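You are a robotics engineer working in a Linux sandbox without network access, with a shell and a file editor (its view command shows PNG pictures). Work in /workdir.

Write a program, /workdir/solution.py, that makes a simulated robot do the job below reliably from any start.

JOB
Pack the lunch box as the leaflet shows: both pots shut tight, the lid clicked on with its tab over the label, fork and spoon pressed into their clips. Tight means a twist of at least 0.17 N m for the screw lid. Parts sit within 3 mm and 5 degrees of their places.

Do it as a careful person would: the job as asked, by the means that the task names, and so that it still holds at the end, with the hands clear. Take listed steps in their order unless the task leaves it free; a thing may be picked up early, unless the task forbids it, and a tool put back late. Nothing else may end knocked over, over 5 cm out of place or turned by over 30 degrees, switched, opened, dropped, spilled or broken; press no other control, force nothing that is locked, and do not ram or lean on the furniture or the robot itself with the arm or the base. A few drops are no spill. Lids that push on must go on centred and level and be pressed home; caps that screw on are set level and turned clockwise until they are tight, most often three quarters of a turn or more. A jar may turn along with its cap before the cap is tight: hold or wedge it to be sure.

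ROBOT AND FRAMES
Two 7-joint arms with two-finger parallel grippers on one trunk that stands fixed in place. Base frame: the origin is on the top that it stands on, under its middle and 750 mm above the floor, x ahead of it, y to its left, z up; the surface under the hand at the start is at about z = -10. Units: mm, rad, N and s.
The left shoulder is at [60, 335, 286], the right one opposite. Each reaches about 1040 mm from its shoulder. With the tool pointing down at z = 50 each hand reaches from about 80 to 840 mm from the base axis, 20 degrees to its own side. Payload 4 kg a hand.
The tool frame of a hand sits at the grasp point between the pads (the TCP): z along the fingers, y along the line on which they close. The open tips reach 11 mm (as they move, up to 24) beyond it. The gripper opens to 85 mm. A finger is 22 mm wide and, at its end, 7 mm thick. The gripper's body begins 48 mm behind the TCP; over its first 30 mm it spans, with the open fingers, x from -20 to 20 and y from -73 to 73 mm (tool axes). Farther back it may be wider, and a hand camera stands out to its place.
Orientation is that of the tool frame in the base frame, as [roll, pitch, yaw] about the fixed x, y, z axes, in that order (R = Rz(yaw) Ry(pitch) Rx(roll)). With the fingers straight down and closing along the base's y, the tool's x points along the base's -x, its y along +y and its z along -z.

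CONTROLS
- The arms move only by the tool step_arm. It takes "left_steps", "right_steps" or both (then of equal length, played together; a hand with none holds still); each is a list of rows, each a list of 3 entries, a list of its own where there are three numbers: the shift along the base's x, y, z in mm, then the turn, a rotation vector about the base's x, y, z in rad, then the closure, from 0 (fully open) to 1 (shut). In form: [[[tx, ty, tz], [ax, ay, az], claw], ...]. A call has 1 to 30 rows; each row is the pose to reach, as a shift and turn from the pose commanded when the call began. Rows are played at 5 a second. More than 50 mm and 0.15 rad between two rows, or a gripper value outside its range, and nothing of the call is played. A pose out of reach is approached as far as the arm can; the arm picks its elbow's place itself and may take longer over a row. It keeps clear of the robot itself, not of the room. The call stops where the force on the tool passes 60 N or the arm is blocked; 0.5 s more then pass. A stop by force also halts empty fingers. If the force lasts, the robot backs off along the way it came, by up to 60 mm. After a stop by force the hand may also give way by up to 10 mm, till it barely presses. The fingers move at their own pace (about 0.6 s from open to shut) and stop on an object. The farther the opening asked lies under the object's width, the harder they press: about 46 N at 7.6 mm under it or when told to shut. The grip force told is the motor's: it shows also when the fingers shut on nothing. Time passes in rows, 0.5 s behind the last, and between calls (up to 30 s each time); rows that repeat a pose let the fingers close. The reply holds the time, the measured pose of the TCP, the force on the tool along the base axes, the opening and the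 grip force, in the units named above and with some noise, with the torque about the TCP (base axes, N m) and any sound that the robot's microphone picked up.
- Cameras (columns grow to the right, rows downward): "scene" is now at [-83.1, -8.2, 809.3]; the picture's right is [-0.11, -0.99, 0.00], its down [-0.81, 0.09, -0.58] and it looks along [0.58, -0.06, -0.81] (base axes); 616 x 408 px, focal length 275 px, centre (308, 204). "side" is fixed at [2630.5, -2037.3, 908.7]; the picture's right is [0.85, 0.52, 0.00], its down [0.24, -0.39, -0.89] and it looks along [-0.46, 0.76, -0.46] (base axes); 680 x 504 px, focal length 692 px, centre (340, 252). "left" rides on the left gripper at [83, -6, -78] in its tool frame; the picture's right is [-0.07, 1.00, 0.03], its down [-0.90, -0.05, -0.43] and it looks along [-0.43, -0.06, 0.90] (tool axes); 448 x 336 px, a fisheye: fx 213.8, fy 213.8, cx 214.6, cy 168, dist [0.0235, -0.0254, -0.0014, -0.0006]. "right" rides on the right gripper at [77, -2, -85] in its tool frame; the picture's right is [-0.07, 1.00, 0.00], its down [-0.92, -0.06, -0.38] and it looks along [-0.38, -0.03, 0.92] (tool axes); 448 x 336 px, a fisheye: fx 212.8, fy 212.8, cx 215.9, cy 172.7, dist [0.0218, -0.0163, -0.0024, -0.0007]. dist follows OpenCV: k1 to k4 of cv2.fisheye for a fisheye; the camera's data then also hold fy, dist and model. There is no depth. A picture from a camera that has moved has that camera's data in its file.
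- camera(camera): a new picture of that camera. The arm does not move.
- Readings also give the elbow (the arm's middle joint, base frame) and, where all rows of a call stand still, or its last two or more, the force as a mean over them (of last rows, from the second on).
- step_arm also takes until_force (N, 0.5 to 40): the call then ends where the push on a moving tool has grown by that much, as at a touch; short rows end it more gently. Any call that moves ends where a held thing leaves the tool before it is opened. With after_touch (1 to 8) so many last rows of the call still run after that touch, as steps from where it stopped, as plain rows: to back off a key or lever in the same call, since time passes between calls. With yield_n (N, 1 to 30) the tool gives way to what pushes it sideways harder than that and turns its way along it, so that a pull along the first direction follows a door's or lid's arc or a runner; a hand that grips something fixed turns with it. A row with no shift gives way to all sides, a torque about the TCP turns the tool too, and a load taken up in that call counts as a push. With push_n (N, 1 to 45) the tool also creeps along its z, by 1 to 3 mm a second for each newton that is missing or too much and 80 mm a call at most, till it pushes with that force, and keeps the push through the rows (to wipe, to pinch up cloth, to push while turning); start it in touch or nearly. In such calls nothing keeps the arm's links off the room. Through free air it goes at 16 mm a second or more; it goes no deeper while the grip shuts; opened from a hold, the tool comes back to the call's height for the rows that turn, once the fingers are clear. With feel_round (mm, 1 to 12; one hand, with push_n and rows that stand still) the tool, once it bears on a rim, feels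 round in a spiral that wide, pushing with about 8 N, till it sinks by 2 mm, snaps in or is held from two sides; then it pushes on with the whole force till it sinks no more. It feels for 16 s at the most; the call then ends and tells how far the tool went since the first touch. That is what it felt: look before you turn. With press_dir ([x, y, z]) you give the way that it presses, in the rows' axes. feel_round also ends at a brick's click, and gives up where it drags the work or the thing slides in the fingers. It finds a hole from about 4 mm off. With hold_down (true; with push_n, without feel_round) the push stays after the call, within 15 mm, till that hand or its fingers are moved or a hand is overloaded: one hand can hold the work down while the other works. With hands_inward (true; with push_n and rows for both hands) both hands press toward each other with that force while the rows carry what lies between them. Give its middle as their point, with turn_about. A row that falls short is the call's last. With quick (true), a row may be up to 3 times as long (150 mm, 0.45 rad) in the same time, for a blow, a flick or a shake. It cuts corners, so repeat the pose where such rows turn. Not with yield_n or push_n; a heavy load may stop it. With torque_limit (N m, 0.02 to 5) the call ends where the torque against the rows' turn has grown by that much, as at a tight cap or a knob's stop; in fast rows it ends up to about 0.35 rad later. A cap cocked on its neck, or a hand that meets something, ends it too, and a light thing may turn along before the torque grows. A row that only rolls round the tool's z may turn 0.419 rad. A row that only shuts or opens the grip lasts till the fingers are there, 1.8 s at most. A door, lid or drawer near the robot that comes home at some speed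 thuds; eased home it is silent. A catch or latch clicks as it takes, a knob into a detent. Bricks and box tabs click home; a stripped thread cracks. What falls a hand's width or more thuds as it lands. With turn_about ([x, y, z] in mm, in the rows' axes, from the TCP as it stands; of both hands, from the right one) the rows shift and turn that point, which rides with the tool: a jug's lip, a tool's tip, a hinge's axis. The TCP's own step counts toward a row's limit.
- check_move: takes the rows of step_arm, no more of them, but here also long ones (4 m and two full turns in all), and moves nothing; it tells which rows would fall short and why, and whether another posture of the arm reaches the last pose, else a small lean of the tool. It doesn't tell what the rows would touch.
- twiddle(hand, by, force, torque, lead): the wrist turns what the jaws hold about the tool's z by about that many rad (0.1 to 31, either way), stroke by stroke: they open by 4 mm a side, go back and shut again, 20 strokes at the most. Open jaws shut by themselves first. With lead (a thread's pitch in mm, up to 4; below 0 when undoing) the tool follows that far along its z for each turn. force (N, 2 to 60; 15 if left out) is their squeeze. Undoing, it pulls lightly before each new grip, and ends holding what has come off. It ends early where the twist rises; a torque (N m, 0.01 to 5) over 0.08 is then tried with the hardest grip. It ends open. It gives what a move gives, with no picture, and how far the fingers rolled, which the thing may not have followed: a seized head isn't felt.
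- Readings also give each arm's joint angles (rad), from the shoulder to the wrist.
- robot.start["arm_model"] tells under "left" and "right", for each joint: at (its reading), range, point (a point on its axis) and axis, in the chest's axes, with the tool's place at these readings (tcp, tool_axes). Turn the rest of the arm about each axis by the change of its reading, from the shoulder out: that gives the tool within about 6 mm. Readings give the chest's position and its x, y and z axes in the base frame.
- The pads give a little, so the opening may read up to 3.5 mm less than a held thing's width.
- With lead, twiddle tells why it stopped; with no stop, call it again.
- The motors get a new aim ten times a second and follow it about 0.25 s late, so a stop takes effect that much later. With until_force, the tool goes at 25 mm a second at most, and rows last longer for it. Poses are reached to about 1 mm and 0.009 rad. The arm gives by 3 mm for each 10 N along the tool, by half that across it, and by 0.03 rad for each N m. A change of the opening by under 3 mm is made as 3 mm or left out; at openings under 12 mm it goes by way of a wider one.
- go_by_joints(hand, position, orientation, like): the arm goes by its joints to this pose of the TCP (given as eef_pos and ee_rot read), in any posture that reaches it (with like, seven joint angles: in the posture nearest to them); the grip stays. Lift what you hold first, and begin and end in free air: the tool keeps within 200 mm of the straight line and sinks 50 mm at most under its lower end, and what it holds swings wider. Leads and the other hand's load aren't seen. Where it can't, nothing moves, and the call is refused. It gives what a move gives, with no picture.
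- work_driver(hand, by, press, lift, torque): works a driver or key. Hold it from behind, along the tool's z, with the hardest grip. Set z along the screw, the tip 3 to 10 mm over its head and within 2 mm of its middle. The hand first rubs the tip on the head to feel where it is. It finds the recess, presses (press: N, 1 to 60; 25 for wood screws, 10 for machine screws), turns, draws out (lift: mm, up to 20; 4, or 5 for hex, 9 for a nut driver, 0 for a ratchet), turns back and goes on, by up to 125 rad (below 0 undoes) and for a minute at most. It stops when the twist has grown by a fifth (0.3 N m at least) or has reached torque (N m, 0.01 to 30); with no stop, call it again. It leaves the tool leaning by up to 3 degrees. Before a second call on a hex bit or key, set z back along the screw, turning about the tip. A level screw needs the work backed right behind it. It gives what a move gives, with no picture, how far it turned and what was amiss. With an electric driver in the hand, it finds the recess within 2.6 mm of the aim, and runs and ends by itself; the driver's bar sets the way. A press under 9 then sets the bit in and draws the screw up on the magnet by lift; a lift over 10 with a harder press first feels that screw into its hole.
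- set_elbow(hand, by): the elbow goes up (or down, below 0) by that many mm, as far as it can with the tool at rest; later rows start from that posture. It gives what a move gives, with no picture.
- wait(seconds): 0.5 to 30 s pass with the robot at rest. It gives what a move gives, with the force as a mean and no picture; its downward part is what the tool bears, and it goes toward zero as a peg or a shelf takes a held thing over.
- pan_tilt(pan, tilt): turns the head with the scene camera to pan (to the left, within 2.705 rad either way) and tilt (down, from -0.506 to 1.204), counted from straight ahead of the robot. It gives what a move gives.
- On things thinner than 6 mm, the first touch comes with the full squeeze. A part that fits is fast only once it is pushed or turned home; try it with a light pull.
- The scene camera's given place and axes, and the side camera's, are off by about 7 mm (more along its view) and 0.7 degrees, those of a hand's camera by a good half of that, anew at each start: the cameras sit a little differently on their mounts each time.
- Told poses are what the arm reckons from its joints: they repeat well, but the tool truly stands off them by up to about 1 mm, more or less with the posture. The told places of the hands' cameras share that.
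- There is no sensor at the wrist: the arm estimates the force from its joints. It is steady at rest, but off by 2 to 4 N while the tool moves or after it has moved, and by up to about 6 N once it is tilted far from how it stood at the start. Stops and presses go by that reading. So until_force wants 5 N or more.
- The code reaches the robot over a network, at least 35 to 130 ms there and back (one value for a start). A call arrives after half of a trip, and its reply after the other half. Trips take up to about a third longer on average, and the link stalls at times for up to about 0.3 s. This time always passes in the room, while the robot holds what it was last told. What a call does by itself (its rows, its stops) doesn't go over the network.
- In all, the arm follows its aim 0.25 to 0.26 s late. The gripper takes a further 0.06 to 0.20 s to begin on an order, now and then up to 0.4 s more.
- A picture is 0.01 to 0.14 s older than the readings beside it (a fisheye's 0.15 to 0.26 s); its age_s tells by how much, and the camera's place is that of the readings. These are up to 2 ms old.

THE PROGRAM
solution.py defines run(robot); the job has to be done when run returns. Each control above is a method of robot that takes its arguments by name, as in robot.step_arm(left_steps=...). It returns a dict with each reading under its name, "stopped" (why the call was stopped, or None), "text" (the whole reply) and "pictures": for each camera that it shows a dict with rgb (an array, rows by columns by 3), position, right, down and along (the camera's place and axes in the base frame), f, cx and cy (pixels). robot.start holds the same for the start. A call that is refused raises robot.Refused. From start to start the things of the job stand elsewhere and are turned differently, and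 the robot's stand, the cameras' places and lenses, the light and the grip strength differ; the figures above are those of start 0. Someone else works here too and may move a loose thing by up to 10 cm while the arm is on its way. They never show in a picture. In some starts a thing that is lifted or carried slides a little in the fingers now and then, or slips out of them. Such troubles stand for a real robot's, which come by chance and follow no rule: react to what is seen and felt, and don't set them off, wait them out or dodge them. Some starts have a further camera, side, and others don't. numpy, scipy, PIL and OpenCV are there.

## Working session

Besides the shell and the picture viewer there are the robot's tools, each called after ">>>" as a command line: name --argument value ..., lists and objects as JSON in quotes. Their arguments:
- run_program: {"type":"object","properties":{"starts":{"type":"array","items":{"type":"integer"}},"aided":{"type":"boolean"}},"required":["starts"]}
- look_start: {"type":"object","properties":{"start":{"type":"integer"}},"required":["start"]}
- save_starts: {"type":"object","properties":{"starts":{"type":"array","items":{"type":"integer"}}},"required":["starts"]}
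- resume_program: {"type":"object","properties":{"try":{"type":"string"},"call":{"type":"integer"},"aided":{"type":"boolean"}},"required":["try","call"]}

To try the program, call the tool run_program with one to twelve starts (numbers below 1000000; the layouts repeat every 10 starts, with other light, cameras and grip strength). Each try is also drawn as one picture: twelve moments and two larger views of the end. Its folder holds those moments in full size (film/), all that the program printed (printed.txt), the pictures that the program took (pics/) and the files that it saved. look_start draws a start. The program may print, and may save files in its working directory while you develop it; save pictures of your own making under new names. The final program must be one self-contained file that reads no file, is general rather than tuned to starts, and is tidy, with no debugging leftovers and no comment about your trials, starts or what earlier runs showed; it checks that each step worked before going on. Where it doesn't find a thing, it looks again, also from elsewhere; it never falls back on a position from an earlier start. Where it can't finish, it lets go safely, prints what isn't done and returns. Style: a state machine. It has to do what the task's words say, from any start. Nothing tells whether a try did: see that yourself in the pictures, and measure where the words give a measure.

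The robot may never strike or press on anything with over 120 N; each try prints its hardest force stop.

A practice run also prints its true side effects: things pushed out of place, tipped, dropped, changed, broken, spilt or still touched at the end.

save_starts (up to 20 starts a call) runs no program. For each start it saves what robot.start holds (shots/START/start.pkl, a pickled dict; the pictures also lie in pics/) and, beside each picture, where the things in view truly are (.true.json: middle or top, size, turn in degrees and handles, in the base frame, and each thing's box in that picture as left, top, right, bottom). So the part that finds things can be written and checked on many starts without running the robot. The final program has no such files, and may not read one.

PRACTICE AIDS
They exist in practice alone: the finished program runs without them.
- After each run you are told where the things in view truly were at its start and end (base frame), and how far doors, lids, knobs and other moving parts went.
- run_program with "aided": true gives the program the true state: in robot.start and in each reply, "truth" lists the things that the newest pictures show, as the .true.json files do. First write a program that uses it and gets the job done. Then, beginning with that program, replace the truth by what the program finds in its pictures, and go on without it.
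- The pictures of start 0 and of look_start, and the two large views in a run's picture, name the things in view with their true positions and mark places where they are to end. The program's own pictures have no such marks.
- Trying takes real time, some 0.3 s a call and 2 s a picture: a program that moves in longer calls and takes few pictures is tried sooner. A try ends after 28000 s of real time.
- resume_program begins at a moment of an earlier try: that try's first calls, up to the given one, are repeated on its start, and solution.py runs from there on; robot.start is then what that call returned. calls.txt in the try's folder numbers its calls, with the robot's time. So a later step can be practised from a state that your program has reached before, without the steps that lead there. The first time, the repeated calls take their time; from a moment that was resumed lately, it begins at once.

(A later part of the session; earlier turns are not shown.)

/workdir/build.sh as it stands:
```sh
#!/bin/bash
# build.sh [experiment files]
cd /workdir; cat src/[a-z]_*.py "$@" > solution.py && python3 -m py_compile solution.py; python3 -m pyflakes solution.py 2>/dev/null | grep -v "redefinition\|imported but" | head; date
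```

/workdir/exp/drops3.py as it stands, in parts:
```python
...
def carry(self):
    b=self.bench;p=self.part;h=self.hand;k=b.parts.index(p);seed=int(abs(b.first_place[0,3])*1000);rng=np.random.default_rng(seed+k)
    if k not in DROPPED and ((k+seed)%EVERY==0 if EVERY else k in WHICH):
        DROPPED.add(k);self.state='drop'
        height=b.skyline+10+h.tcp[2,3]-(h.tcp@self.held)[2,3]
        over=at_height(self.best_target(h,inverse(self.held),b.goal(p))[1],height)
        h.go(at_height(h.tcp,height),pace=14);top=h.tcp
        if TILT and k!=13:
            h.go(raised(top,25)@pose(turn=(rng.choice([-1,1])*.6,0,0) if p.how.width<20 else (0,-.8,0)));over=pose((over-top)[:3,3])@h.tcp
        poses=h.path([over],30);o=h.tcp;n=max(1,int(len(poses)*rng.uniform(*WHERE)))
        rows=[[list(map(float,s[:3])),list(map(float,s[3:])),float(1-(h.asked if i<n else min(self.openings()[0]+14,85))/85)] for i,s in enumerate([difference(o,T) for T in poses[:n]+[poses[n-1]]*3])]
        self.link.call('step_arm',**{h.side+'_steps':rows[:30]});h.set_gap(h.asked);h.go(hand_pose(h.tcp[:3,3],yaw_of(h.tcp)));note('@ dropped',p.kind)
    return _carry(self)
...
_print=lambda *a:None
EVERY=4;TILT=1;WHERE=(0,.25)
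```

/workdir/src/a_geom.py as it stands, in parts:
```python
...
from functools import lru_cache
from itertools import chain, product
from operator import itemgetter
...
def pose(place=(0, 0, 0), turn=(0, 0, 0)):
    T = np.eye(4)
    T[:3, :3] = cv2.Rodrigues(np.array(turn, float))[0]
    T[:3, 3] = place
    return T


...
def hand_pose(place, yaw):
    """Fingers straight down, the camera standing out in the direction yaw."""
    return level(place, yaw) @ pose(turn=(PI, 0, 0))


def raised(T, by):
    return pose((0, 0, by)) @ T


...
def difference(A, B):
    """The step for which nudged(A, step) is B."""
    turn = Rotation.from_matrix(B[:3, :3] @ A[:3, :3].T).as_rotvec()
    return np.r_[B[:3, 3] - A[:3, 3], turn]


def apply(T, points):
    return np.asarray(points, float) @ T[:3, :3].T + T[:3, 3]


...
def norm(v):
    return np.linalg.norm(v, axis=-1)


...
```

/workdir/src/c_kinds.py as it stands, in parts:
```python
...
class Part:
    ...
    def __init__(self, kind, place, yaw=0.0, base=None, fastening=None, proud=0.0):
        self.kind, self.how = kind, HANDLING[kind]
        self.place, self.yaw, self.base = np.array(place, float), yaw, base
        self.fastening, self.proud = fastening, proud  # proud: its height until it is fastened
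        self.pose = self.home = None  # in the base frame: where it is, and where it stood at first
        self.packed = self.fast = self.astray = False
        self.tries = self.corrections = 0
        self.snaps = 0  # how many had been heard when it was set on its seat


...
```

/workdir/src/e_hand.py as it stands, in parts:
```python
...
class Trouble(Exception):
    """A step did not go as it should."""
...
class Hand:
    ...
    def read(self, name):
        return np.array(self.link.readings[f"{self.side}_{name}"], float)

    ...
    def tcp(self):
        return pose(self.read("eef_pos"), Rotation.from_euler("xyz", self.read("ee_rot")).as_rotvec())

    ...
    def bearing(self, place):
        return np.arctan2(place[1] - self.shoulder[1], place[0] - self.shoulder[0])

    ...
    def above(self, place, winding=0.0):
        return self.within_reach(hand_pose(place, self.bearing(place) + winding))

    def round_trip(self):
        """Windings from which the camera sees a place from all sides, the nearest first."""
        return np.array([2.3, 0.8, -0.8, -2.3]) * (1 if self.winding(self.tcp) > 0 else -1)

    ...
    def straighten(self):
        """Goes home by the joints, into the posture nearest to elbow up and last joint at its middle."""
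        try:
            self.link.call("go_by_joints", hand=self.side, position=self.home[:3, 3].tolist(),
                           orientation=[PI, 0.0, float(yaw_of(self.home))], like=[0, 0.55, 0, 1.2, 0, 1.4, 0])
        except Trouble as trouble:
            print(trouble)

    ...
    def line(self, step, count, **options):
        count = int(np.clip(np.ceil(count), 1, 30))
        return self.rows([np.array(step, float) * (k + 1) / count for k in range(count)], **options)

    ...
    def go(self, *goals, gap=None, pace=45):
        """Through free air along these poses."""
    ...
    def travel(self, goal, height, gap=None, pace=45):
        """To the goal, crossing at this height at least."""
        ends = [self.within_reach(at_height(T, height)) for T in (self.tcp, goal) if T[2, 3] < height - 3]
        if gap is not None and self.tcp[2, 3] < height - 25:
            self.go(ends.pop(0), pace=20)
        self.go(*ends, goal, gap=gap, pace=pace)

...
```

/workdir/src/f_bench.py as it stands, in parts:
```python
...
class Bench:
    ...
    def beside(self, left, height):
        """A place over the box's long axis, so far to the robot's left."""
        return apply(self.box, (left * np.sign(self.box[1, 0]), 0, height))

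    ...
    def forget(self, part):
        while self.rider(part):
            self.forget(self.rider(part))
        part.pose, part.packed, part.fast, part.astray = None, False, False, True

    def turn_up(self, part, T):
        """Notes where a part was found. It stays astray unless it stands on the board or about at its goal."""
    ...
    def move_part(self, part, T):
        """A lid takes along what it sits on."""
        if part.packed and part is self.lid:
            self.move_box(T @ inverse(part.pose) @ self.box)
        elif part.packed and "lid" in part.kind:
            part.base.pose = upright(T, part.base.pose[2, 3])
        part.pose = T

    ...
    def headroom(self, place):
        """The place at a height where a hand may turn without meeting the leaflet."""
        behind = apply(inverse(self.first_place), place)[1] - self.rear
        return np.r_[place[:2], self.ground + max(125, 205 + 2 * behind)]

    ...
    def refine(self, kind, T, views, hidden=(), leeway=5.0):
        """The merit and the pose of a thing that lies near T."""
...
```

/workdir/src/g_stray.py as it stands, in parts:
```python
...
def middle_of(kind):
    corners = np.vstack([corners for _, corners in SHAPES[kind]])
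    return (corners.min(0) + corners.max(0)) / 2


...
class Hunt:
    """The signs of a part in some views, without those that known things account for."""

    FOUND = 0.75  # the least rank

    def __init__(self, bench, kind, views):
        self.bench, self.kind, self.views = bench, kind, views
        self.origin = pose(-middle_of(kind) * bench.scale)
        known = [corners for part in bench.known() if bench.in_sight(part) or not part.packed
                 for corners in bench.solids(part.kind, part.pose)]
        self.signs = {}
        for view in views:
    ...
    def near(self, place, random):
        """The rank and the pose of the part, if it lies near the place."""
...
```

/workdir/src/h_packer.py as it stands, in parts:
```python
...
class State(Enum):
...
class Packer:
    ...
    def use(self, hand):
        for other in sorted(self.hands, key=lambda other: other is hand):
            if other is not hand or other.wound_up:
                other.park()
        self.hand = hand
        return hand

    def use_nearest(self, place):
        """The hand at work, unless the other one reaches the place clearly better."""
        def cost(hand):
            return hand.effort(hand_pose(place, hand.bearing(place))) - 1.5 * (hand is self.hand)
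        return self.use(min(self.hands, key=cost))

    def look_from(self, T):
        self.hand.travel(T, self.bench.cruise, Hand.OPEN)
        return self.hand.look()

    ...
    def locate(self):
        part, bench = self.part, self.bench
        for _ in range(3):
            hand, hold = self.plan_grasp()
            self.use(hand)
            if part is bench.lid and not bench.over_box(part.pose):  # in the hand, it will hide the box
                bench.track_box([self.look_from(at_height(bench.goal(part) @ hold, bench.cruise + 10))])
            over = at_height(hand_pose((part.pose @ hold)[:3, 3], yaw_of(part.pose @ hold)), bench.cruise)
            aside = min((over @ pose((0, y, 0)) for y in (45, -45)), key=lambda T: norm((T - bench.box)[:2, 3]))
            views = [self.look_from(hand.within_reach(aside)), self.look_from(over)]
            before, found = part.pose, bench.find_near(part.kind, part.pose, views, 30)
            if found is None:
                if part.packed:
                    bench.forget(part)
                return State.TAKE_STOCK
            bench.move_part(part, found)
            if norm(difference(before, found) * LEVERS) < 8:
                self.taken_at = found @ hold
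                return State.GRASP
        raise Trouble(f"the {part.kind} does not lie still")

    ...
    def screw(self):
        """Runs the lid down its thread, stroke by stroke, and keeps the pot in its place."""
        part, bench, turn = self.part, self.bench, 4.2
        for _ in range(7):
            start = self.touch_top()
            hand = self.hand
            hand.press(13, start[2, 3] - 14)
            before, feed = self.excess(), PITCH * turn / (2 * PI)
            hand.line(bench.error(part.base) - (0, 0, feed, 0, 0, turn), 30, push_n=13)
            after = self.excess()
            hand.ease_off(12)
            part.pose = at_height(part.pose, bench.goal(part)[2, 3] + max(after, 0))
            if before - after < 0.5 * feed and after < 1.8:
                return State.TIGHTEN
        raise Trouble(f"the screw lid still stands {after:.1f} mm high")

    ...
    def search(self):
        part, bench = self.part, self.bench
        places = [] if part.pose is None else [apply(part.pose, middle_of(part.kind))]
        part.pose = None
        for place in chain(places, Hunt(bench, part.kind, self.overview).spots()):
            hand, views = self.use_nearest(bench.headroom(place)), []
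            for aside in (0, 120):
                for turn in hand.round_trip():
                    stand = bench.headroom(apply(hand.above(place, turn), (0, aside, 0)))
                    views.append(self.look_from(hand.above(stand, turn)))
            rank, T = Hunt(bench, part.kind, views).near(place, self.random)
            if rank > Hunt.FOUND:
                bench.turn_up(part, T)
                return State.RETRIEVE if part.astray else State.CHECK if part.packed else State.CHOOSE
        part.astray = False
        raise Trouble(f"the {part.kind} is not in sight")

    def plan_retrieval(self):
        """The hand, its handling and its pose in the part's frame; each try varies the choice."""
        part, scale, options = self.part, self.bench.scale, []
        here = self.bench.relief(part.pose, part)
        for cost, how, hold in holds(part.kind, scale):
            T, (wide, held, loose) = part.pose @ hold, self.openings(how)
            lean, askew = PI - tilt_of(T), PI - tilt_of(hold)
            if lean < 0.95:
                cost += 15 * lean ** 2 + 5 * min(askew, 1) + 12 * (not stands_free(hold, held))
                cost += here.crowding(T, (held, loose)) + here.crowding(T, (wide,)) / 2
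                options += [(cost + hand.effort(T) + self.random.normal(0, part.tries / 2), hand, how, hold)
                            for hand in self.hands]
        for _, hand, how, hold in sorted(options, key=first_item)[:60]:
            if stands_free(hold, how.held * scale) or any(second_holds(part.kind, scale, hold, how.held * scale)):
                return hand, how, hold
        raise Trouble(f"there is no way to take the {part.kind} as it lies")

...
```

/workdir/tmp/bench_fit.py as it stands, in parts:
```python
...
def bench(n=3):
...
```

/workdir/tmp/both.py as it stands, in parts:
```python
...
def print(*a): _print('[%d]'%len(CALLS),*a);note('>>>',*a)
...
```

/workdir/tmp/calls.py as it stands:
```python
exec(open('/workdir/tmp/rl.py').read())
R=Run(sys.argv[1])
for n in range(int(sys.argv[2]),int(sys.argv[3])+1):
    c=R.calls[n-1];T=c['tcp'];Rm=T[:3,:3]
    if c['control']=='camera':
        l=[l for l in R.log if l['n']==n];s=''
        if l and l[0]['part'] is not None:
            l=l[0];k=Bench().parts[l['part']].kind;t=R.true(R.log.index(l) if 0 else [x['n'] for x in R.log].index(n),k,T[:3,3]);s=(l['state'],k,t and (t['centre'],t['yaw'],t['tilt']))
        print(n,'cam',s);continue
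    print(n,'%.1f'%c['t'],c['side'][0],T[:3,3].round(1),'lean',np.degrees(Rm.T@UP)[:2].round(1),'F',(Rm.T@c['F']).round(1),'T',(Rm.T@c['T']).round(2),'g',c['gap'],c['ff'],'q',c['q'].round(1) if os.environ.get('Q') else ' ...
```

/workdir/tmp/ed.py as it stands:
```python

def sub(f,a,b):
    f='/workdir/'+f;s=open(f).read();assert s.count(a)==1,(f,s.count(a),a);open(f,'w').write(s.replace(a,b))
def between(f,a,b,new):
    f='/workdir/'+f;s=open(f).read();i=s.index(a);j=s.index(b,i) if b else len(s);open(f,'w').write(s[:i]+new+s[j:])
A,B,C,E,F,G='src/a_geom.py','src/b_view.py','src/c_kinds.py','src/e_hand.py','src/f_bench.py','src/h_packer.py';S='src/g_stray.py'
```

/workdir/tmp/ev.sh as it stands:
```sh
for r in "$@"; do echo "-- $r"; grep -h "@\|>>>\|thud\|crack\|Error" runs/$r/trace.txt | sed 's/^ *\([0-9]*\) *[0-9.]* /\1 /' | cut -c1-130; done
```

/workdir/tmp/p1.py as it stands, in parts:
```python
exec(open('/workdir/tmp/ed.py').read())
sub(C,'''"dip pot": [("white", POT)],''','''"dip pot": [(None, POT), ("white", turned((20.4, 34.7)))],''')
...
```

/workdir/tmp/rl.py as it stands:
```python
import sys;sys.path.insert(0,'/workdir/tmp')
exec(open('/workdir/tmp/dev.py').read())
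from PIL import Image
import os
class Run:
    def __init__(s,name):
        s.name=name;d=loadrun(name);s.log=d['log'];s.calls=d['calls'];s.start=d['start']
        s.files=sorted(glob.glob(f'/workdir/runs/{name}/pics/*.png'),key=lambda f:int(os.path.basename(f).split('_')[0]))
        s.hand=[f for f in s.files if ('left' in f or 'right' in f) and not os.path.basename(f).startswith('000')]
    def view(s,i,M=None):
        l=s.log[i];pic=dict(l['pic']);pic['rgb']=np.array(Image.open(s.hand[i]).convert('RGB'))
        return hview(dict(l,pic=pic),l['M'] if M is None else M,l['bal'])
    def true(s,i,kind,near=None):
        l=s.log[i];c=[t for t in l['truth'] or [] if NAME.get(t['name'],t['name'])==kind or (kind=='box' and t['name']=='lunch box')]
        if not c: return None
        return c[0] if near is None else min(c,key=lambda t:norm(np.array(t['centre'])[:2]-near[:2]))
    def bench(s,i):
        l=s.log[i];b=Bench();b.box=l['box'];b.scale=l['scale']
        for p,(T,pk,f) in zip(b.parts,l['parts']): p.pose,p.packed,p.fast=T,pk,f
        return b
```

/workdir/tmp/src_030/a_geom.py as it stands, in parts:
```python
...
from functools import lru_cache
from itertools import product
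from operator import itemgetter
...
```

View /workdir/tmp/m.png

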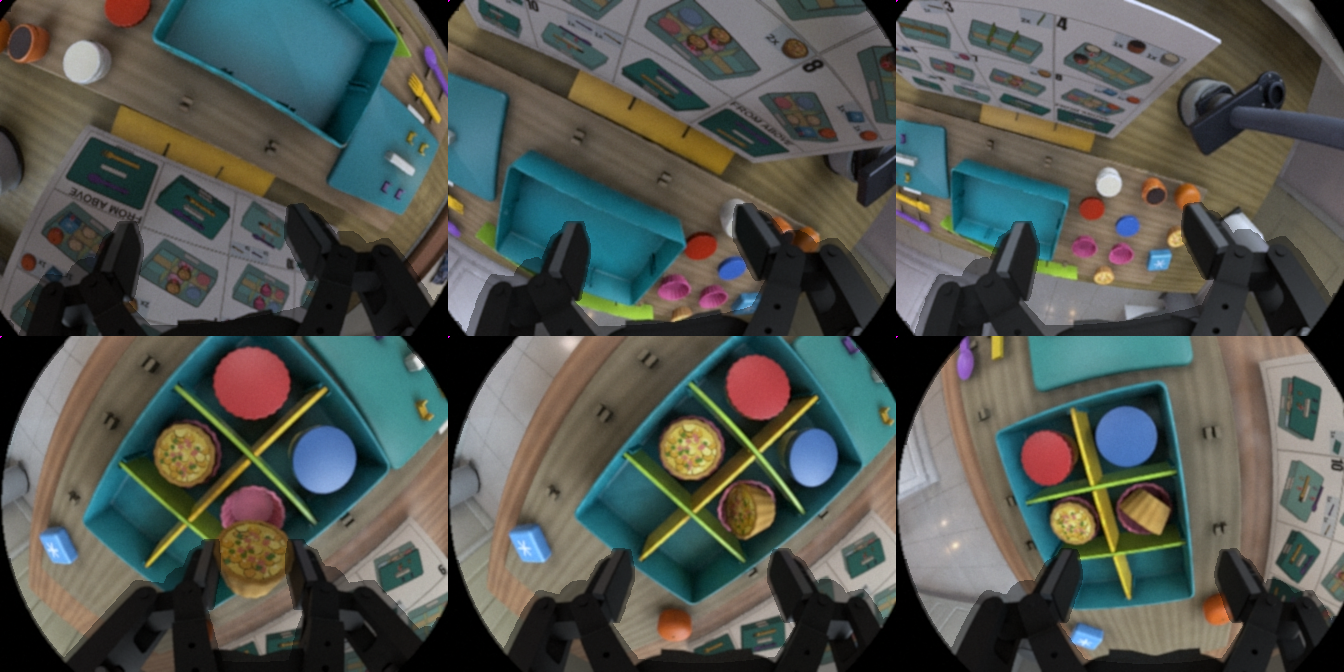

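```bash
cd /workdir && cat > tmp/y6.py <<'E'
import glob,re,collections,numpy as np
D=collections.defaultdict(list)
for f in glob.glob('runs/02[6-9]_*/trace.txt')+glob.glob('runs/03*/trace.txt'):
    k=None
    for l in open(f):
        m=re.search('== LOCATE (.*)',l)
        if m: k=m.group(1)
        m=re.search(r' locate \w+ m ([\d ]+) true.*tilt (\d+)',l)
        if m and int(m.group(2))<10: D[k].append(max(map(int,m.group(1).split())))
for k,v in D.items(): print(k,len(v),sorted(v)[:8],int(np.median(v)))
E
python3 tmp/y6.py; cat tmp/reg.py | head -70
```

```text
long divider 36 [66, 72, 76, 76, 79, 81, 86, 91] 95
short divider 97 [0, 65, 75, 76, 76, 78, 78, 78] 95
raisin pot 15 [78, 78, 78, 78, 78, 79, 86, 88] 88
dip pot 12 [80, 90, 91, 91, 92, 92, 93, 93] 92
screw lid 14 [82, 84, 84, 89, 91, 95, 96, 96] 96
snap lid 13 [70, 71, 72, 72, 78, 80, 80, 81] 80
baking cup 24 [97, 98, 99, 100, 100, 100, 100, 100] 100
quiche 25 [89, 90, 92, 92, 93, 94, 96, 97] 98
ice pack 31 [73, 88, 90, 91, 91, 93, 94, 94] 96
clementine 11 [97, 97, 100, 100, 100, 100, 100, 100] 100
box lid 10 [92, 92, 93, 94, 94, 94, 95, 95] 94
fork 14 [79, 93, 95, 96, 96, 97, 97, 97] 97
spoon 9 [89, 91, 93, 94, 95, 96, 96, 97] 95
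None 16 [69, 77, 81, 84, 86, 90, 90, 91] 91
# reg.py MODE(stock|close) SEEDS RUN...   perception regression, seed 0 = unchanged pictures
import os;os.environ['OMP_NUM_THREADS']='1';os.environ['OPENBLAS_NUM_THREADS']='1'
exec(open('/workdir/tmp/rl.py').read())
cv2.setNumThreads(0)
from multiprocessing import Pool
import zlib
def aug(R,i,seed):
    l=R.log[i];pic=dict(l['pic']);im=np.float32(Image.open(R.hand[i]).convert('RGB'))
    if seed:
        r=np.random.default_rng(zlib.crc32((R.name+l['side']).encode())+seed)
        g=im.mean(2,keepdims=True);im=(g+(im-g)*r.uniform(.8,1.15))*r.uniform(.75,1.25)*r.uniform(.95,1.05,3)
        im=cv2.GaussianBlur(im,(0,0),r.uniform(.1,.7))+r.normal(0,r.uniform(0,2),im.shape)*(g>4)
    pic['rgb']=np.uint8(im.clip(0,255));return hview(dict(l,pic=pic),l['M'],l['bal'])
def err(kind,T,tr,b):
    c=[truepose(t,b.scale)[1] for t in tr or [] if NAME.get(t['name'],t['name'])==kind]
    per=HANDLING[kind].period
    return min([norm((Q-T)[:2,3])+(20*(abs(wrap(yaw_of(Q)-yaw_of(T),per))>.15) if per else 0) for Q in c],default=np.nan)
def stock(a):
    name,seed=a;R=Run(name);L=R.log;I=[i for i,l in enumerate(L) if l['state']=='take_stock'][:8];b=R.bench(I[0]);V=[aug(R,i,seed) for i in I]
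    tr=[t for i in I for t in L[i]['truth']];rec=[];_r=b.refine;_c=b.candidates;out=[]
    def cand(kind,*a,**k):
        f=_c(kind,*a,**k);rec.extend((kind,r,T) for r,T in f);return f
    ms=[]
    def ref(kind,*a,**k): m,T=_r(kind,*a,**k);ms.append((T,m));return m,T
    b.candidates=cand;b.refine=ref;b.take_stock(V)
    for p in b.parts:
        if p.pose is None: out.append((name,seed,'stock',p.kind,0,99,0));continue
        r=[r for k,r,T in rec if T is p.pose][0];m=[m for T,m in ms if T is p.pose][0]
        rival=max([q for k,q,T in rec if k!=p.kind and b.lies_on(p.kind,p.pose,T[:3,3]) and q>min([x for kk,x,TT in rec if any(TT is o.pose for o in b.parts if o.kind==k)],default=0)],default=0)
        out.append((name,seed,'stock',p.kind,m,err(p.kind,p.pose,tr,b),r-rival))
    return out
def close(a):
    name,seed=a;R=Run(name);L=R.log;out=[]
    for i,l in enumerate(L[:-1]):
        st=l['state']
        if st not in('locate','check','grasp') or L[i+1]['state']==st: continue
        b=R.bench(i+1);V=[aug(R,j,seed) for j in ([i] if st=='grasp' else [i-1,i])];cur=b.parts[l['part']]
        for p in b.parts:
            if p.pose is None or not(p is cur or st=='check' and cur.kind=='clementine' and b.in_sight(p) and 'div' not in p.kind): continue
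            m,T=b.refine(p.kind,p.pose@level((1,-1,0),.01),V,b.solids(b.rider(p).kind,b.rider(p).pose) if b.rider(p) else [])
            out.append((name+':%d'%l['n'],seed,st,p.kind+'*'*bool(b.rider(p)),m,err(p.kind,T,l['truth'],b),0))
    return out
if __name__=='__main__':
    jobs=[(n,int(s)) for n in sys.argv[3:] for s in sys.argv[2].split(',')]
    with Pool(2) as p: O=[o for r in p.map(globals()[sys.argv[1]],jobs,1) for o in r]
    pickle.dump(O,open('/workdir/tmp/reg.pkl','wb'))
    for k in sorted({o[3] for o in O}):
        s='%-14s'%k
        for st in sorted({o[2] for o in O}):
            A=np.array([o[4:] for o in O if o[2]==st and o[3]==k])
            if len(A): s+=' | %s m %.2f %.2f e %.1f %.1f'%(st[:2],A[:,0].min(),np.percentile(A[:,0],10),np.nanmean(A[:,1].clip(0,5)),np.nanmax(A[:,1]))+(' lead %.2f'%A[:,2].min() if st=='stock' else '')
        print(s)
    print('; '.join('%s/%d %s %s %.2f %.1f'%(o[0].replace('_start','_'),*o[1:6]) for o in O if (o[4]<.48 or o[5]>(6 if o[2]=='stock' else 2.8)) and not('div' in o[3] and o[4]>.48 and o[5]<6))[:2500])
```

```bash
cd /workdir && grep -c "part.last" src/*.py; cat > tmp/e.py <<'E'
exec(open('/workdir/tmp/ed.py').read())
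sub(C,"        self.pose = self.home = None  # in the base frame: where it is, and where it stood at first\n",
"        self.pose = self.home = self.last = None  # where it is, stood at first, and was before it got lost\n")
sub(F,"        part.pose, part.packed, part.fast, part.astray = None, False, False, True\n",
"        part.last, part.pose = part.pose, None\n        part.packed, part.fast, part.astray = False, False, True\n")
sub(G,'''            bench.move_part(part, found)
            if norm(''','''            bench.move_part(part, found)
            if part.tries < 2 and bench.refine(part.kind, found, views)[0] < 0.62:  # it may have been knocked over
                bench.forget(part)
                return State.TAKE_STOCK
            if norm(''')
between(G,'''        places = [] if part.pose is None''','''    def plan_retrieval''','''        guess, last = ([] if T is None else [apply(T, middle_of(part.kind))] for T in (part.pose, part.last))
        part.pose, finds = None, []
        spots = list(Hunt(bench, part.kind, self.overview).spots())
        for place in guess + spots[:1] + last + spots[1:]:
            hand, views = self.use_nearest(bench.headroom(place)), []
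            for aside in (0, 120):
                for turn in hand.round_trip():
                    stand = bench.headroom(apply(hand.above(place, turn), (0, aside, 0)))
                    views.append(self.look_from(hand.above(stand, turn)))
            finds.append(Hunt(bench, part.kind, views).near(place, self.random))
            if finds[-1][0] > Hunt.SURE:
                break
        rank, T = max(finds, key=first_item)
        if rank < Hunt.FOUND:
            part.astray = False
            raise Trouble(f"the {part.kind} is not in sight")
        bench.turn_up(part, T)
        return State.RETRIEVE if part.astray else State.CHECK if part.packed else State.CHOOSE

''')
sub(S,"    FOUND = 0.75  # the least rank","    FOUND, SURE = 0.75, 1.0  # the least rank of a find, and the one that ends the search")
sub(A,"import chain, product","import product")
E
python3 tmp/e.py; Q=1 python3 tmp/calls.py 033_start66 108 112 | sed 's/F \[.*\] g/g/' | cut -c1-150; sed -n '/def screw/,/def search/p' src/h_packer.py | head -5
```

```text
src/a_geom.py:0
src/b_view.py:0
src/c_kinds.py:0
src/e_hand.py:0
src/f_bench.py:0
src/g_stray.py:0
src/h_packer.py:0
src/z_run.py:0
108 234.3 r [ 284.5 -247.5  334.8] lean [-0.3 -0. ] g 85.2 0.2 q [ 1.6 -0.4  0.9  1.9  0.3  1.4 -1.2] n 7  
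109 cam ('search', 'long divider', ([283.0, -146.0, -8.0], -52.0, 90))
110 238.2 r [ 413.8 -135.   127.2] lean [-0.   0.1] g 85.2 0.1 q [ 2.8 -0.8  1.9  1.9  0.9  1.1 -0. ] n 14  
111 cam ('search', 'long divider', ([283.0, -146.0, -8.0], -52.0, 90))
112 241.5 r [343.3 -48.4 127.8] lean [-0.   0.3] g 85.2 0.0 q [ 3.1 -1.   1.6  2.   1.1  1.3  0.8] n 15  
    def screw(self):
        """Runs the lid down its thread, stroke by stroke, and keeps the pot in its place."""
        part, bench, turn = self.part, self.bench, 4.2
        for _ in range(7):
            start = self.touch_top()
```

```bash
cd /workdir && cat > tmp/e.py <<'E'
exec(open('/workdir/tmp/ed.py').read())
sub(G,"        self.hand.travel(T, self.bench.cruise, Hand.OPEN)","        self.use(self.hand).travel(T, self.bench.cruise, Hand.OPEN)")
sub(G,'''            except Trouble as trouble:
                print(f"{state.name}''','''            except (Trouble, ArithmeticError, ValueError, cv2.error) as trouble:
                print(f"{state.name}''')
sub(G,'''        raise Trouble(f"the screw lid still stands''','''        part.packed = after < 3.5  # or else the thread has not taken, and the lid is set on anew
        raise Trouble(f"the screw lid still stands''')
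sub('exp/drops3.py',"if TILT and k!=13:","if TILT and k<13:")
sub('exp/drops3.py',"h.go(raised(top,25)@pose(turn=(rng.choice([-1,1])*.6,0,0) if p.how.width<20 else (0,-.8,0)))","h.go(hand_pose(top[:3,3]*(.6,.6,1)+b.beside(210,0)*(.4,.4,0)+(0,0,25),h.bearing(top[:3,3]))@pose(turn=(rng.choice([-1,1])*.6,0,0) if p.how.width<20 else (0,0,0)));p.how.width>20 and h.line(difference(h.tcp,h.tcp@pose(turn=(0,0,h.sign*1.2))),9);p.how.width>20 and h.line(difference(h.tcp,h.tcp@pose(turn=(0,1.3+.45*('lid' in p.kind),0)))+(0,0,40*('lid' in p.kind),0,0,0),13)")
sub('exp/drops3.py',"rng.uniform(*WHERE)","rng.uniform(*(WHERE if k<13 else (.3,.9)))")
sub('exp/drops3.py',"k in WHICH","k in WHICH[seed%len(WHICH)]")
sub('exp/drops3.py',"EVERY=4;TILT=1;WHERE=(0,.25)","EVERY=0;WHICH=[(3,6,7,11,13),(4,5,9,12,14)];TILT=1;WHERE=(0,.01)")
E
python3 tmp/e.py; ./build.sh exp/log.py exp/drops3.py
```

```text
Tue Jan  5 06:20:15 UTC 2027
```

>>> run_program --starts '[67,68,69]' --aided true

```text
start 67: the program ran to its end; ended at 2496 s after 1408 calls; force stops 0; side effects: none; picture: runs/034_start67/film.png
truly, at the start (base frame, mm): long divider middle [332.0, -60.0, 25.0], turned -86.0 degrees; short divider middle [600.0, -119.0, 25.0], turned -73.0 degrees; short divider middle [584.0, 47.0, 25.0], turned -58.0 degrees; dip pot middle [354.0, 110.0, 24.0], turned 37.0 degrees; raisin pot middle [459.0, 330.0, 24.0], turned 132.0 degrees; baking cup middle [493.0, 146.0, 17.0], turned 96.0 degrees; mini quiche middle [571.0, 245.0, 19.0], turned -143.0 degrees; baking cup middle [484.0, 232.0, 17.0], turned 96.0 degrees; mini quiche middle [319.0, 308.0, 19.0], turned 173.0 degrees; clementine middle [319.0, 234.0, 26.0], turned -167.0 degrees; ice pack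 middle [397.0, 321.0, 18.0], turned 103.0 degrees; snap lid middle [428.0, 133.0, 11.0], turned 33.0 degrees; screw lid middle [418.0, 201.0, 11.0], turned 175.0 degrees; lunch box lid middle [445.0, -287.0, 20.0], turned 86.0 degrees; lunch fork middle [582.0, -279.0, 17.0], turned -83.0 degrees; lunch spoon middle [620.0, -280.0, 17.0], turned 96.0 degrees
truly, at the end (base frame, mm): short divider middle [468.0, -71.0, 29.0], turned -175.0 degrees; short divider middle [460.0, 1.0, 29.0], turned 6.0 degrees; dip pot middle [433.0, -111.0, 27.0], turned -68.0 degrees; raisin pot middle [508.0, -104.0, 27.0], turned 170.0 degrees; baking cup middle [426.0, -39.0, 20.0], turned 176.0 degrees; mini quiche middle [502.0, -30.0, 26.0], turned 137.0 degrees; baking cup middle [501.0, -31.0, 20.0], turned 63.0 degrees; mini quiche middle [427.0, -39.0, 26.0], turned 173.0 degrees; clementine middle [419.0, 35.0, 29.0], turned 146.0 degrees; ice pack middle [495.0, 41.0, 22.0], turned 95.0 degrees; lunch box lid middle [468.0, -34.0, 65.0], turned 95.0 degrees; lunch fork middle [509.0, -32.0, 71.0], turned 95.0 degrees; lunch spoon middle [420.0, -41.0, 71.0], turned 95.0 degrees; wooden tray middle [429.0, -780.0, 9.0], turned 96.0 degrees

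start 68: the program ran to its end; ended at 1750 s after 1079 calls; force stops 0; side effects: none; picture: runs/034_start68/film.png
truly, at the start (base frame, mm): long divider middle [322.0, -49.0, 26.0], turned 96.0 degrees; short divider middle [571.0, -62.0, 26.0], turned 111.0 degrees; short divider middle [560.0, 112.0, 26.0], turned -58.0 degrees; dip pot middle [309.0, 207.0, 24.0], turned -26.0 degrees; raisin pot middle [367.0, 339.0, 24.0], turned 178.0 degrees; baking cup middle [473.0, 166.0, 17.0], turned 98.0 degrees; mini quiche middle [306.0, 142.0, 19.0], turned 104.0 degrees; baking cup middle [461.0, 251.0, 17.0], turned 98.0 degrees; mini quiche middle [547.0, 263.0, 19.0], turned 153.0 degrees; clementine middle [316.0, 297.0, 26.0], turned 167.0 degrees; ice pack middle [445.0, 342.0, 19.0], turned -15.0 degrees; snap lid middle [409.0, 150.0, 12.0], turned -44.0 degrees; screw lid middle [372.0, 240.0, 12.0], turned -3.0 degrees; lunch box lid middle [437.0, -264.0, 21.0], turned -86.0 degrees; lunch fork middle [567.0, -257.0, 18.0], turned 98.0 degrees; lunch spoon middle [618.0, -266.0, 18.0], turned 112.0 degrees
truly, at the end (base frame, mm): long divider middle [446.0, -13.0, 30.0], turned 97.0 degrees; short divider middle [442.0, 22.0, 30.0], turned 7.0 degrees; short divider middle [451.0, -49.0, 30.0], turned 6.0 degrees; dip pot middle [416.0, -89.0, 28.0], turned -44.0 degrees; raisin pot middle [492.0, -81.0, 28.0], turned -168.0 degrees; baking cup middle [473.0, 166.0, 17.0], turned 98.0 degrees; mini quiche middle [306.0, 197.0, 19.0], turned 104.0 degrees; baking cup middle [461.0, 251.0, 17.0], turned 98.0 degrees; mini quiche middle [547.0, 263.0, 19.0], turned 153.0 degrees; clementine middle [316.0, 297.0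, 26.0], turned 167.0 degrees; ice pack middle [445.0, 345.0, 19.0], turned -18.0 degrees; snap lid middle [419.0, 163.0, 12.0], turned 44.0 degrees; screw lid middle [492.0, -81.0, 43.0], turned -2.0 degrees; lunch box lid middle [437.0, -264.0, 21.0], turned -86.0 degrees; lunch fork middle [567.0, -257.0, 18.0], turned 98.0 degrees; lunch spoon middle [618.0, -266.0, 18.0], turned 112.0 degrees

start 69: the program ran to its end; ended at 1677 s after 821 calls; force stops 0; side effects: none; picture: runs/034_start69/film.png
truly, at the start (base frame, mm): long divider middle [323.0, -18.0, 27.0], turned -102.0 degrees; short divider middle [531.0, -156.0, 27.0], turned 50.0 degrees; short divider middle [574.0, -2.0, 27.0], turned 83.0 degrees; dip pot middle [373.0, 119.0, 26.0], turned -29.0 degrees; raisin pot middle [479.0, 296.0, 26.0], turned 83.0 degrees; baking cup middle [516.0, 101.0, 19.0], turned 78.0 degrees; mini quiche middle [383.0, 201.0, 21.0], turned -67.0 degrees; baking cup middle [533.0, 182.0, 19.0], turned 78.0 degrees; mini quiche middle [535.0, 254.0, 21.0], turned 73.0 degrees; clementine middle [407.0, 280.0, 28.0], turned 75.0 degrees; ice pack middle [599.0, 153.0, 20.0], turned 165.0 degrees; snap lid middle [469.0, 206.0, 14.0], turned 100.0 degrees; screw lid middle [442.0, 98.0, 14.0], turned 104.0 degrees; lunch box lid middle [343.0, -280.0, 22.0], turned -112.0 degrees; lunch fork middle [457.0, -317.0, 19.0], turned -102.0 degrees; lunch spoon middle [507.0, -314.0, 20.0], turned 69.0 degrees
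truly, at the end (base frame, mm): long divider middle [435.0, -56.0, 31.0], turned -102.0 degrees; short divider middle [442.0, -22.0, 31.0], turned 168.0 degrees; short divider middle [428.0, -91.0, 31.0], turned -12.0 degrees; dip pot middle [46.0, 179.0, 18.0], turned -140.0 degrees; raisin pot middle [456.0, -133.0, 29.0], turned -66.0 degrees; baking cup middle [516.0, 101.0, 19.0], turned 78.0 degrees; mini quiche middle [383.0, 201.0, 21.0], turned -67.0 degrees; baking cup middle [533.0, 182.0, 19.0], turned 78.0 degrees; mini quiche middle [535.0, 254.0, 21.0], turned 73.0 degrees; clementine middle [407.0, 280.0, 28.0], turned 75.0 degrees; ice pack middle [599.0, 153.0, 20.0], turned 165.0 degrees; snap lid middle [469.0, 206.0, 14.0], turned 100.0 degrees; screw lid middle [450.0, 96.0, 14.0], turned 105.0 degrees; lunch box lid middle [343.0, -280.0, 22.0], turned -112.0 degrees; lunch fork middle [457.0, -317.0, 19.0], turned -102.0 degrees; lunch spoon middle [507.0, -314.0, 20.0], turned 69.0 degrees
```

```bash
cd /workdir && bash tmp/ev.sh $(ls runs | grep ^034) | grep -v "CARRY.*slipped\|thud"
```

```text
-- 034_start67
332 @ dropped dip pot
373 @ found dip pot [176. 177.  10.] tilt 82 true 83 e1 astray 
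373 @ plan left w 44 lean 38 askew 45
408 @ found dip pot [364. -31.  18.] tilt 0 true 0 e1  
467 @ dropped screw lid
509 @ found screw lid [232.  13.   7.] tilt 179 true 180 e1 astray 
509 @ plan left w 48 lean 0 askew 180
554 @ found screw lid [155.  95.   6.] tilt 0 true 0 e0  
873 @ dropped quiche
912 @ found quiche [191. -81.  14.] tilt 0 true 0 e0  
1035 @ dropped clementine
1072 @ found clementine [191.  30.  21.] tilt 163 true 163 e1 astray 
1072 @ plan left w 50 lean 3 askew 165
1121 @ found clementine [238.  23.  19.] tilt 2 true 0 e2  
1228 @ dropped fork
1265 @ found fork [-54. -76.  62.] tilt 0 true 0 e1 astray 
1265 @ plan right w 11 lean 0 askew 0
1298 @ found fork [-255.  -93.   12.] tilt 2 true 0 e1  
1408 >>> The lunch box is packed.
-- 034_start68
198 @ dropped raisin pot
241 @ found raisin pot [458.  70.   7.] tilt 178 true 180 e1 astray 
241 @ plan left w 44 lean 15 askew 165
289 @ found raisin pot [ -68. -112.   19.] tilt 0 true 0 e1  
510 >>> CARRY: the right arm fell short by 3 mm
600 >>> SEAT: the snap lid stops 13 mm over its place
684 >>> SEAT: the snap lid stops 13 mm over its place
767 >>> SEAT: the snap lid stops 13 mm over its place
861 >>> SEAT: the snap lid stops 13 mm over its place
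944 >>> SEAT: the snap lid stops 13 mm over its place
1032 >>> SEAT: the snap lid stops 13 mm over its place
1079 >>> Not done: snap lid, baking cup, baking cup, quiche, quiche, ice pack, clementine, box lid, fork, spoon
-- 034_start69
157 @ found short divider [ -80. -151.    2.] tilt 89 true 90 e1 astray 
157 @ plan right w 38.0 lean 0 askew 90
226 @ found short divider [  82. -126.   19.] tilt 0 true 0 e1  
293 @ found short divider [  82. -125.   19.] tilt 0 true 0 e1  
446 @ dropped dip pot
536 >>> SEARCH: the dip pot is not in sight
567 >>> SEARCH: the left arm fell short by 190 mm
659 >>> SEARCH: the dip pot is not in sight
687 >>> SEARCH: the left arm fell short by 49 mm
773 >>> SEARCH: the dip pot is not in sight
801 >>> SEARCH: the left arm fell short by 23 mm
821 >>> Not done: dip pot, screw lid, snap lid, baking cup, baking cup, quiche, quiche, ice pack, clementine, box lid, fork, spoon
```

```bash
cd /workdir && awk '$1>=340 && $1<=605' runs/034_start68/trace.txt | grep -v "excess\|  ! " | cut -c1-170; awk '$1>=226 && $1<=280' runs/034_start69/trace.txt | cut -c1-170
```

```text
 341  596.8 grasp right m 77 true-est [ 0.  -0.2 -0.4] yaw 0.0 tilt 0 gap 44.7 1.3 w 0.1
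 344  602.4    in hand 0.88 [ 6.8  0.7 -2.4  0.  -7.4  0. ] 0.98 [ 5.8  0.  -1.9  0.  -8.2 -0. ] true-est [-0.  -0.6 -0.9] yaw 0.0 tilt 0 gap 44.7
 346  604.0    in hand 0.88 [ 6.8  0.7 -2.4  0.  -7.4  0. ] 1.00 [ 6.6  0.2 -1.9  0.  -8.  -0. ] true-est [ 0.2 -0.6 -0.8] yaw 0.0 tilt 0 gap 44.7
 347  607.7 carry right m 87 98 97 97 87 100
 351  613.7 seat -> RELEASE d [-0.47  0.44  1.2 ] push 1.7 w 0.3 yaw -45
 360  627.1 check right m 93 93 87 sho[-0.2 -2.3]0.3 sho[ 0.3 -4.6]-0.0 rai[-0.6  1.1] dip[-0.3 -0.4] true-est [-0.6 -0.8  0.5] yaw 0.0 tilt 0
 360  627.1 == LOCATE screw lid
 364  635.0 locate right m 100 100 true-est [ 0.3  0.6 -0.7] yaw 0.0 tilt 0 gap 85.3 0.1 w 0.1
 375  646.3 grasp right m 98 true-est [ 0.3  0.7 -0.7] yaw 0.0 tilt 0 gap 49.6 38.1 w 0.1
 378  651.9    in hand 0.97 [ 0.1  0.7 -0.1  0.   0.6  0. ] 1.00 [ 0.2  0.4  0.3  0.  -1.  -0. ] true-est [-0.   0.1 -1.2] yaw 0.0 tilt 0 gap 49.6
 380  653.6    in hand 0.97 [ 0.1  0.7 -0.1  0.   0.6  0. ] 1.00 [ 0.2  0.2  0.1  0.  -0.4  0. ] true-est [-0.1  0.1 -0.9] yaw 0.0 tilt 0 gap 49.6
 381  655.1 carry right m 97 100 72 64 89 89 97 100 72 71
 390  663.8    met at 6.9 [ 0. -0.]
 391  664.7 seat -> RELEASE d [-0.38  0.34  6.88] push 6.1 w 2.0 yaw 45
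 400  677.7 check right m 92 86 89 sho[-0.2 -2.3]0.3 sho[ 0.3 -4.6]-0.0 rai[-0.9  1.4] scr[0. 0.] true-est [-0.1  0.2  1. ] yaw 0.0 tilt 0
 400  677.7 == SCREW screw lid
 445  760.5 screw right m 85 84 93 98 83 83 96 91 84 84 91 88
 481  812.0 tighten right m 84 85 90 83
 487  820.8 check right m 92 78 82 sho[-0.2 -2.3]0.3 sho[ 0.3 -4.6]-0.0 rai[0.8 0.4] scr[0. 0.] true-est [ 0.5 -0.2  0.8] yaw 0.0 tilt 0
 487  820.8 == LOCATE snap lid
 491  828.1 locate right m 82 80 true-est [ 0.5  0.8 -0.6] yaw 0.0 tilt 0 gap 84.7 0.1 w -0.0
 502  839.2 grasp right m 83 true-est [ 0.5  0.8 -0.6] yaw 0.0 tilt 0 gap 49.3 37.7 w -0.0
 510  857.8 >>> CARRY: the right arm fell short by 3 mm
 520  876.9 recover right 
 540  917.6 take_stock [('snap lid', 'true-est [-1.3 -1.1  0.6] yaw 0.0 tilt 180')]
 540  917.6 == LOCATE snap lid
 546  941.2 locate right m 81 true-est [ 1.4  0.4 -0.6] yaw 0.0 tilt 180 gap 85.3 0.1 w -0.8
 555  951.2 grasp right m 61 true-est [ 1.5 -0.6 -0.6] yaw 0.0 tilt 180 gap 49.3 37.6 w -0.8
 558  957.5    in hand 0.54 [-7.1  0.4  3.9  0.   4.  -0. ] 0.97 [ 2.3  0.1 -0.7  0.  -0.6  0. ] true-est [ 0.9  0.2 -1.2] yaw 0.0 tilt 180 gap 49.3
 560  959.2    in hand 0.54 [-7.1  0.4  3.9  0.   4.  -0. ] 0.93 [ 1.1  0.7 -1.3  0.   0.4 -0. ] true-est [ 1.4  0.8 -0.9] yaw 0.0 tilt 180 gap 49.3
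 562  965.4 carry right m 54 97 84 80 87 96 54 93
 571  973.7    met at 9.2 [-0. -0.]
 578  980.5    met at 9.1 [-0. -1.]
 585  987.2    met at 9.0 [-0.  1.]
 592  993.9    met at 9.2 [-0. -2.]
 598 1000.1    met at 9.1 [-0.  2.]
 600 1002.2 >>> SEAT: the snap lid stops 13 mm over its place
 226  456.7 @ found short divider [  82. -126.   19.] tilt 0 true 0 e1  
 226  456.7 search right m 29 29 29 29 29 29 65 42 16 96 96 96
 226  456.7 == SEARCH short divider
```

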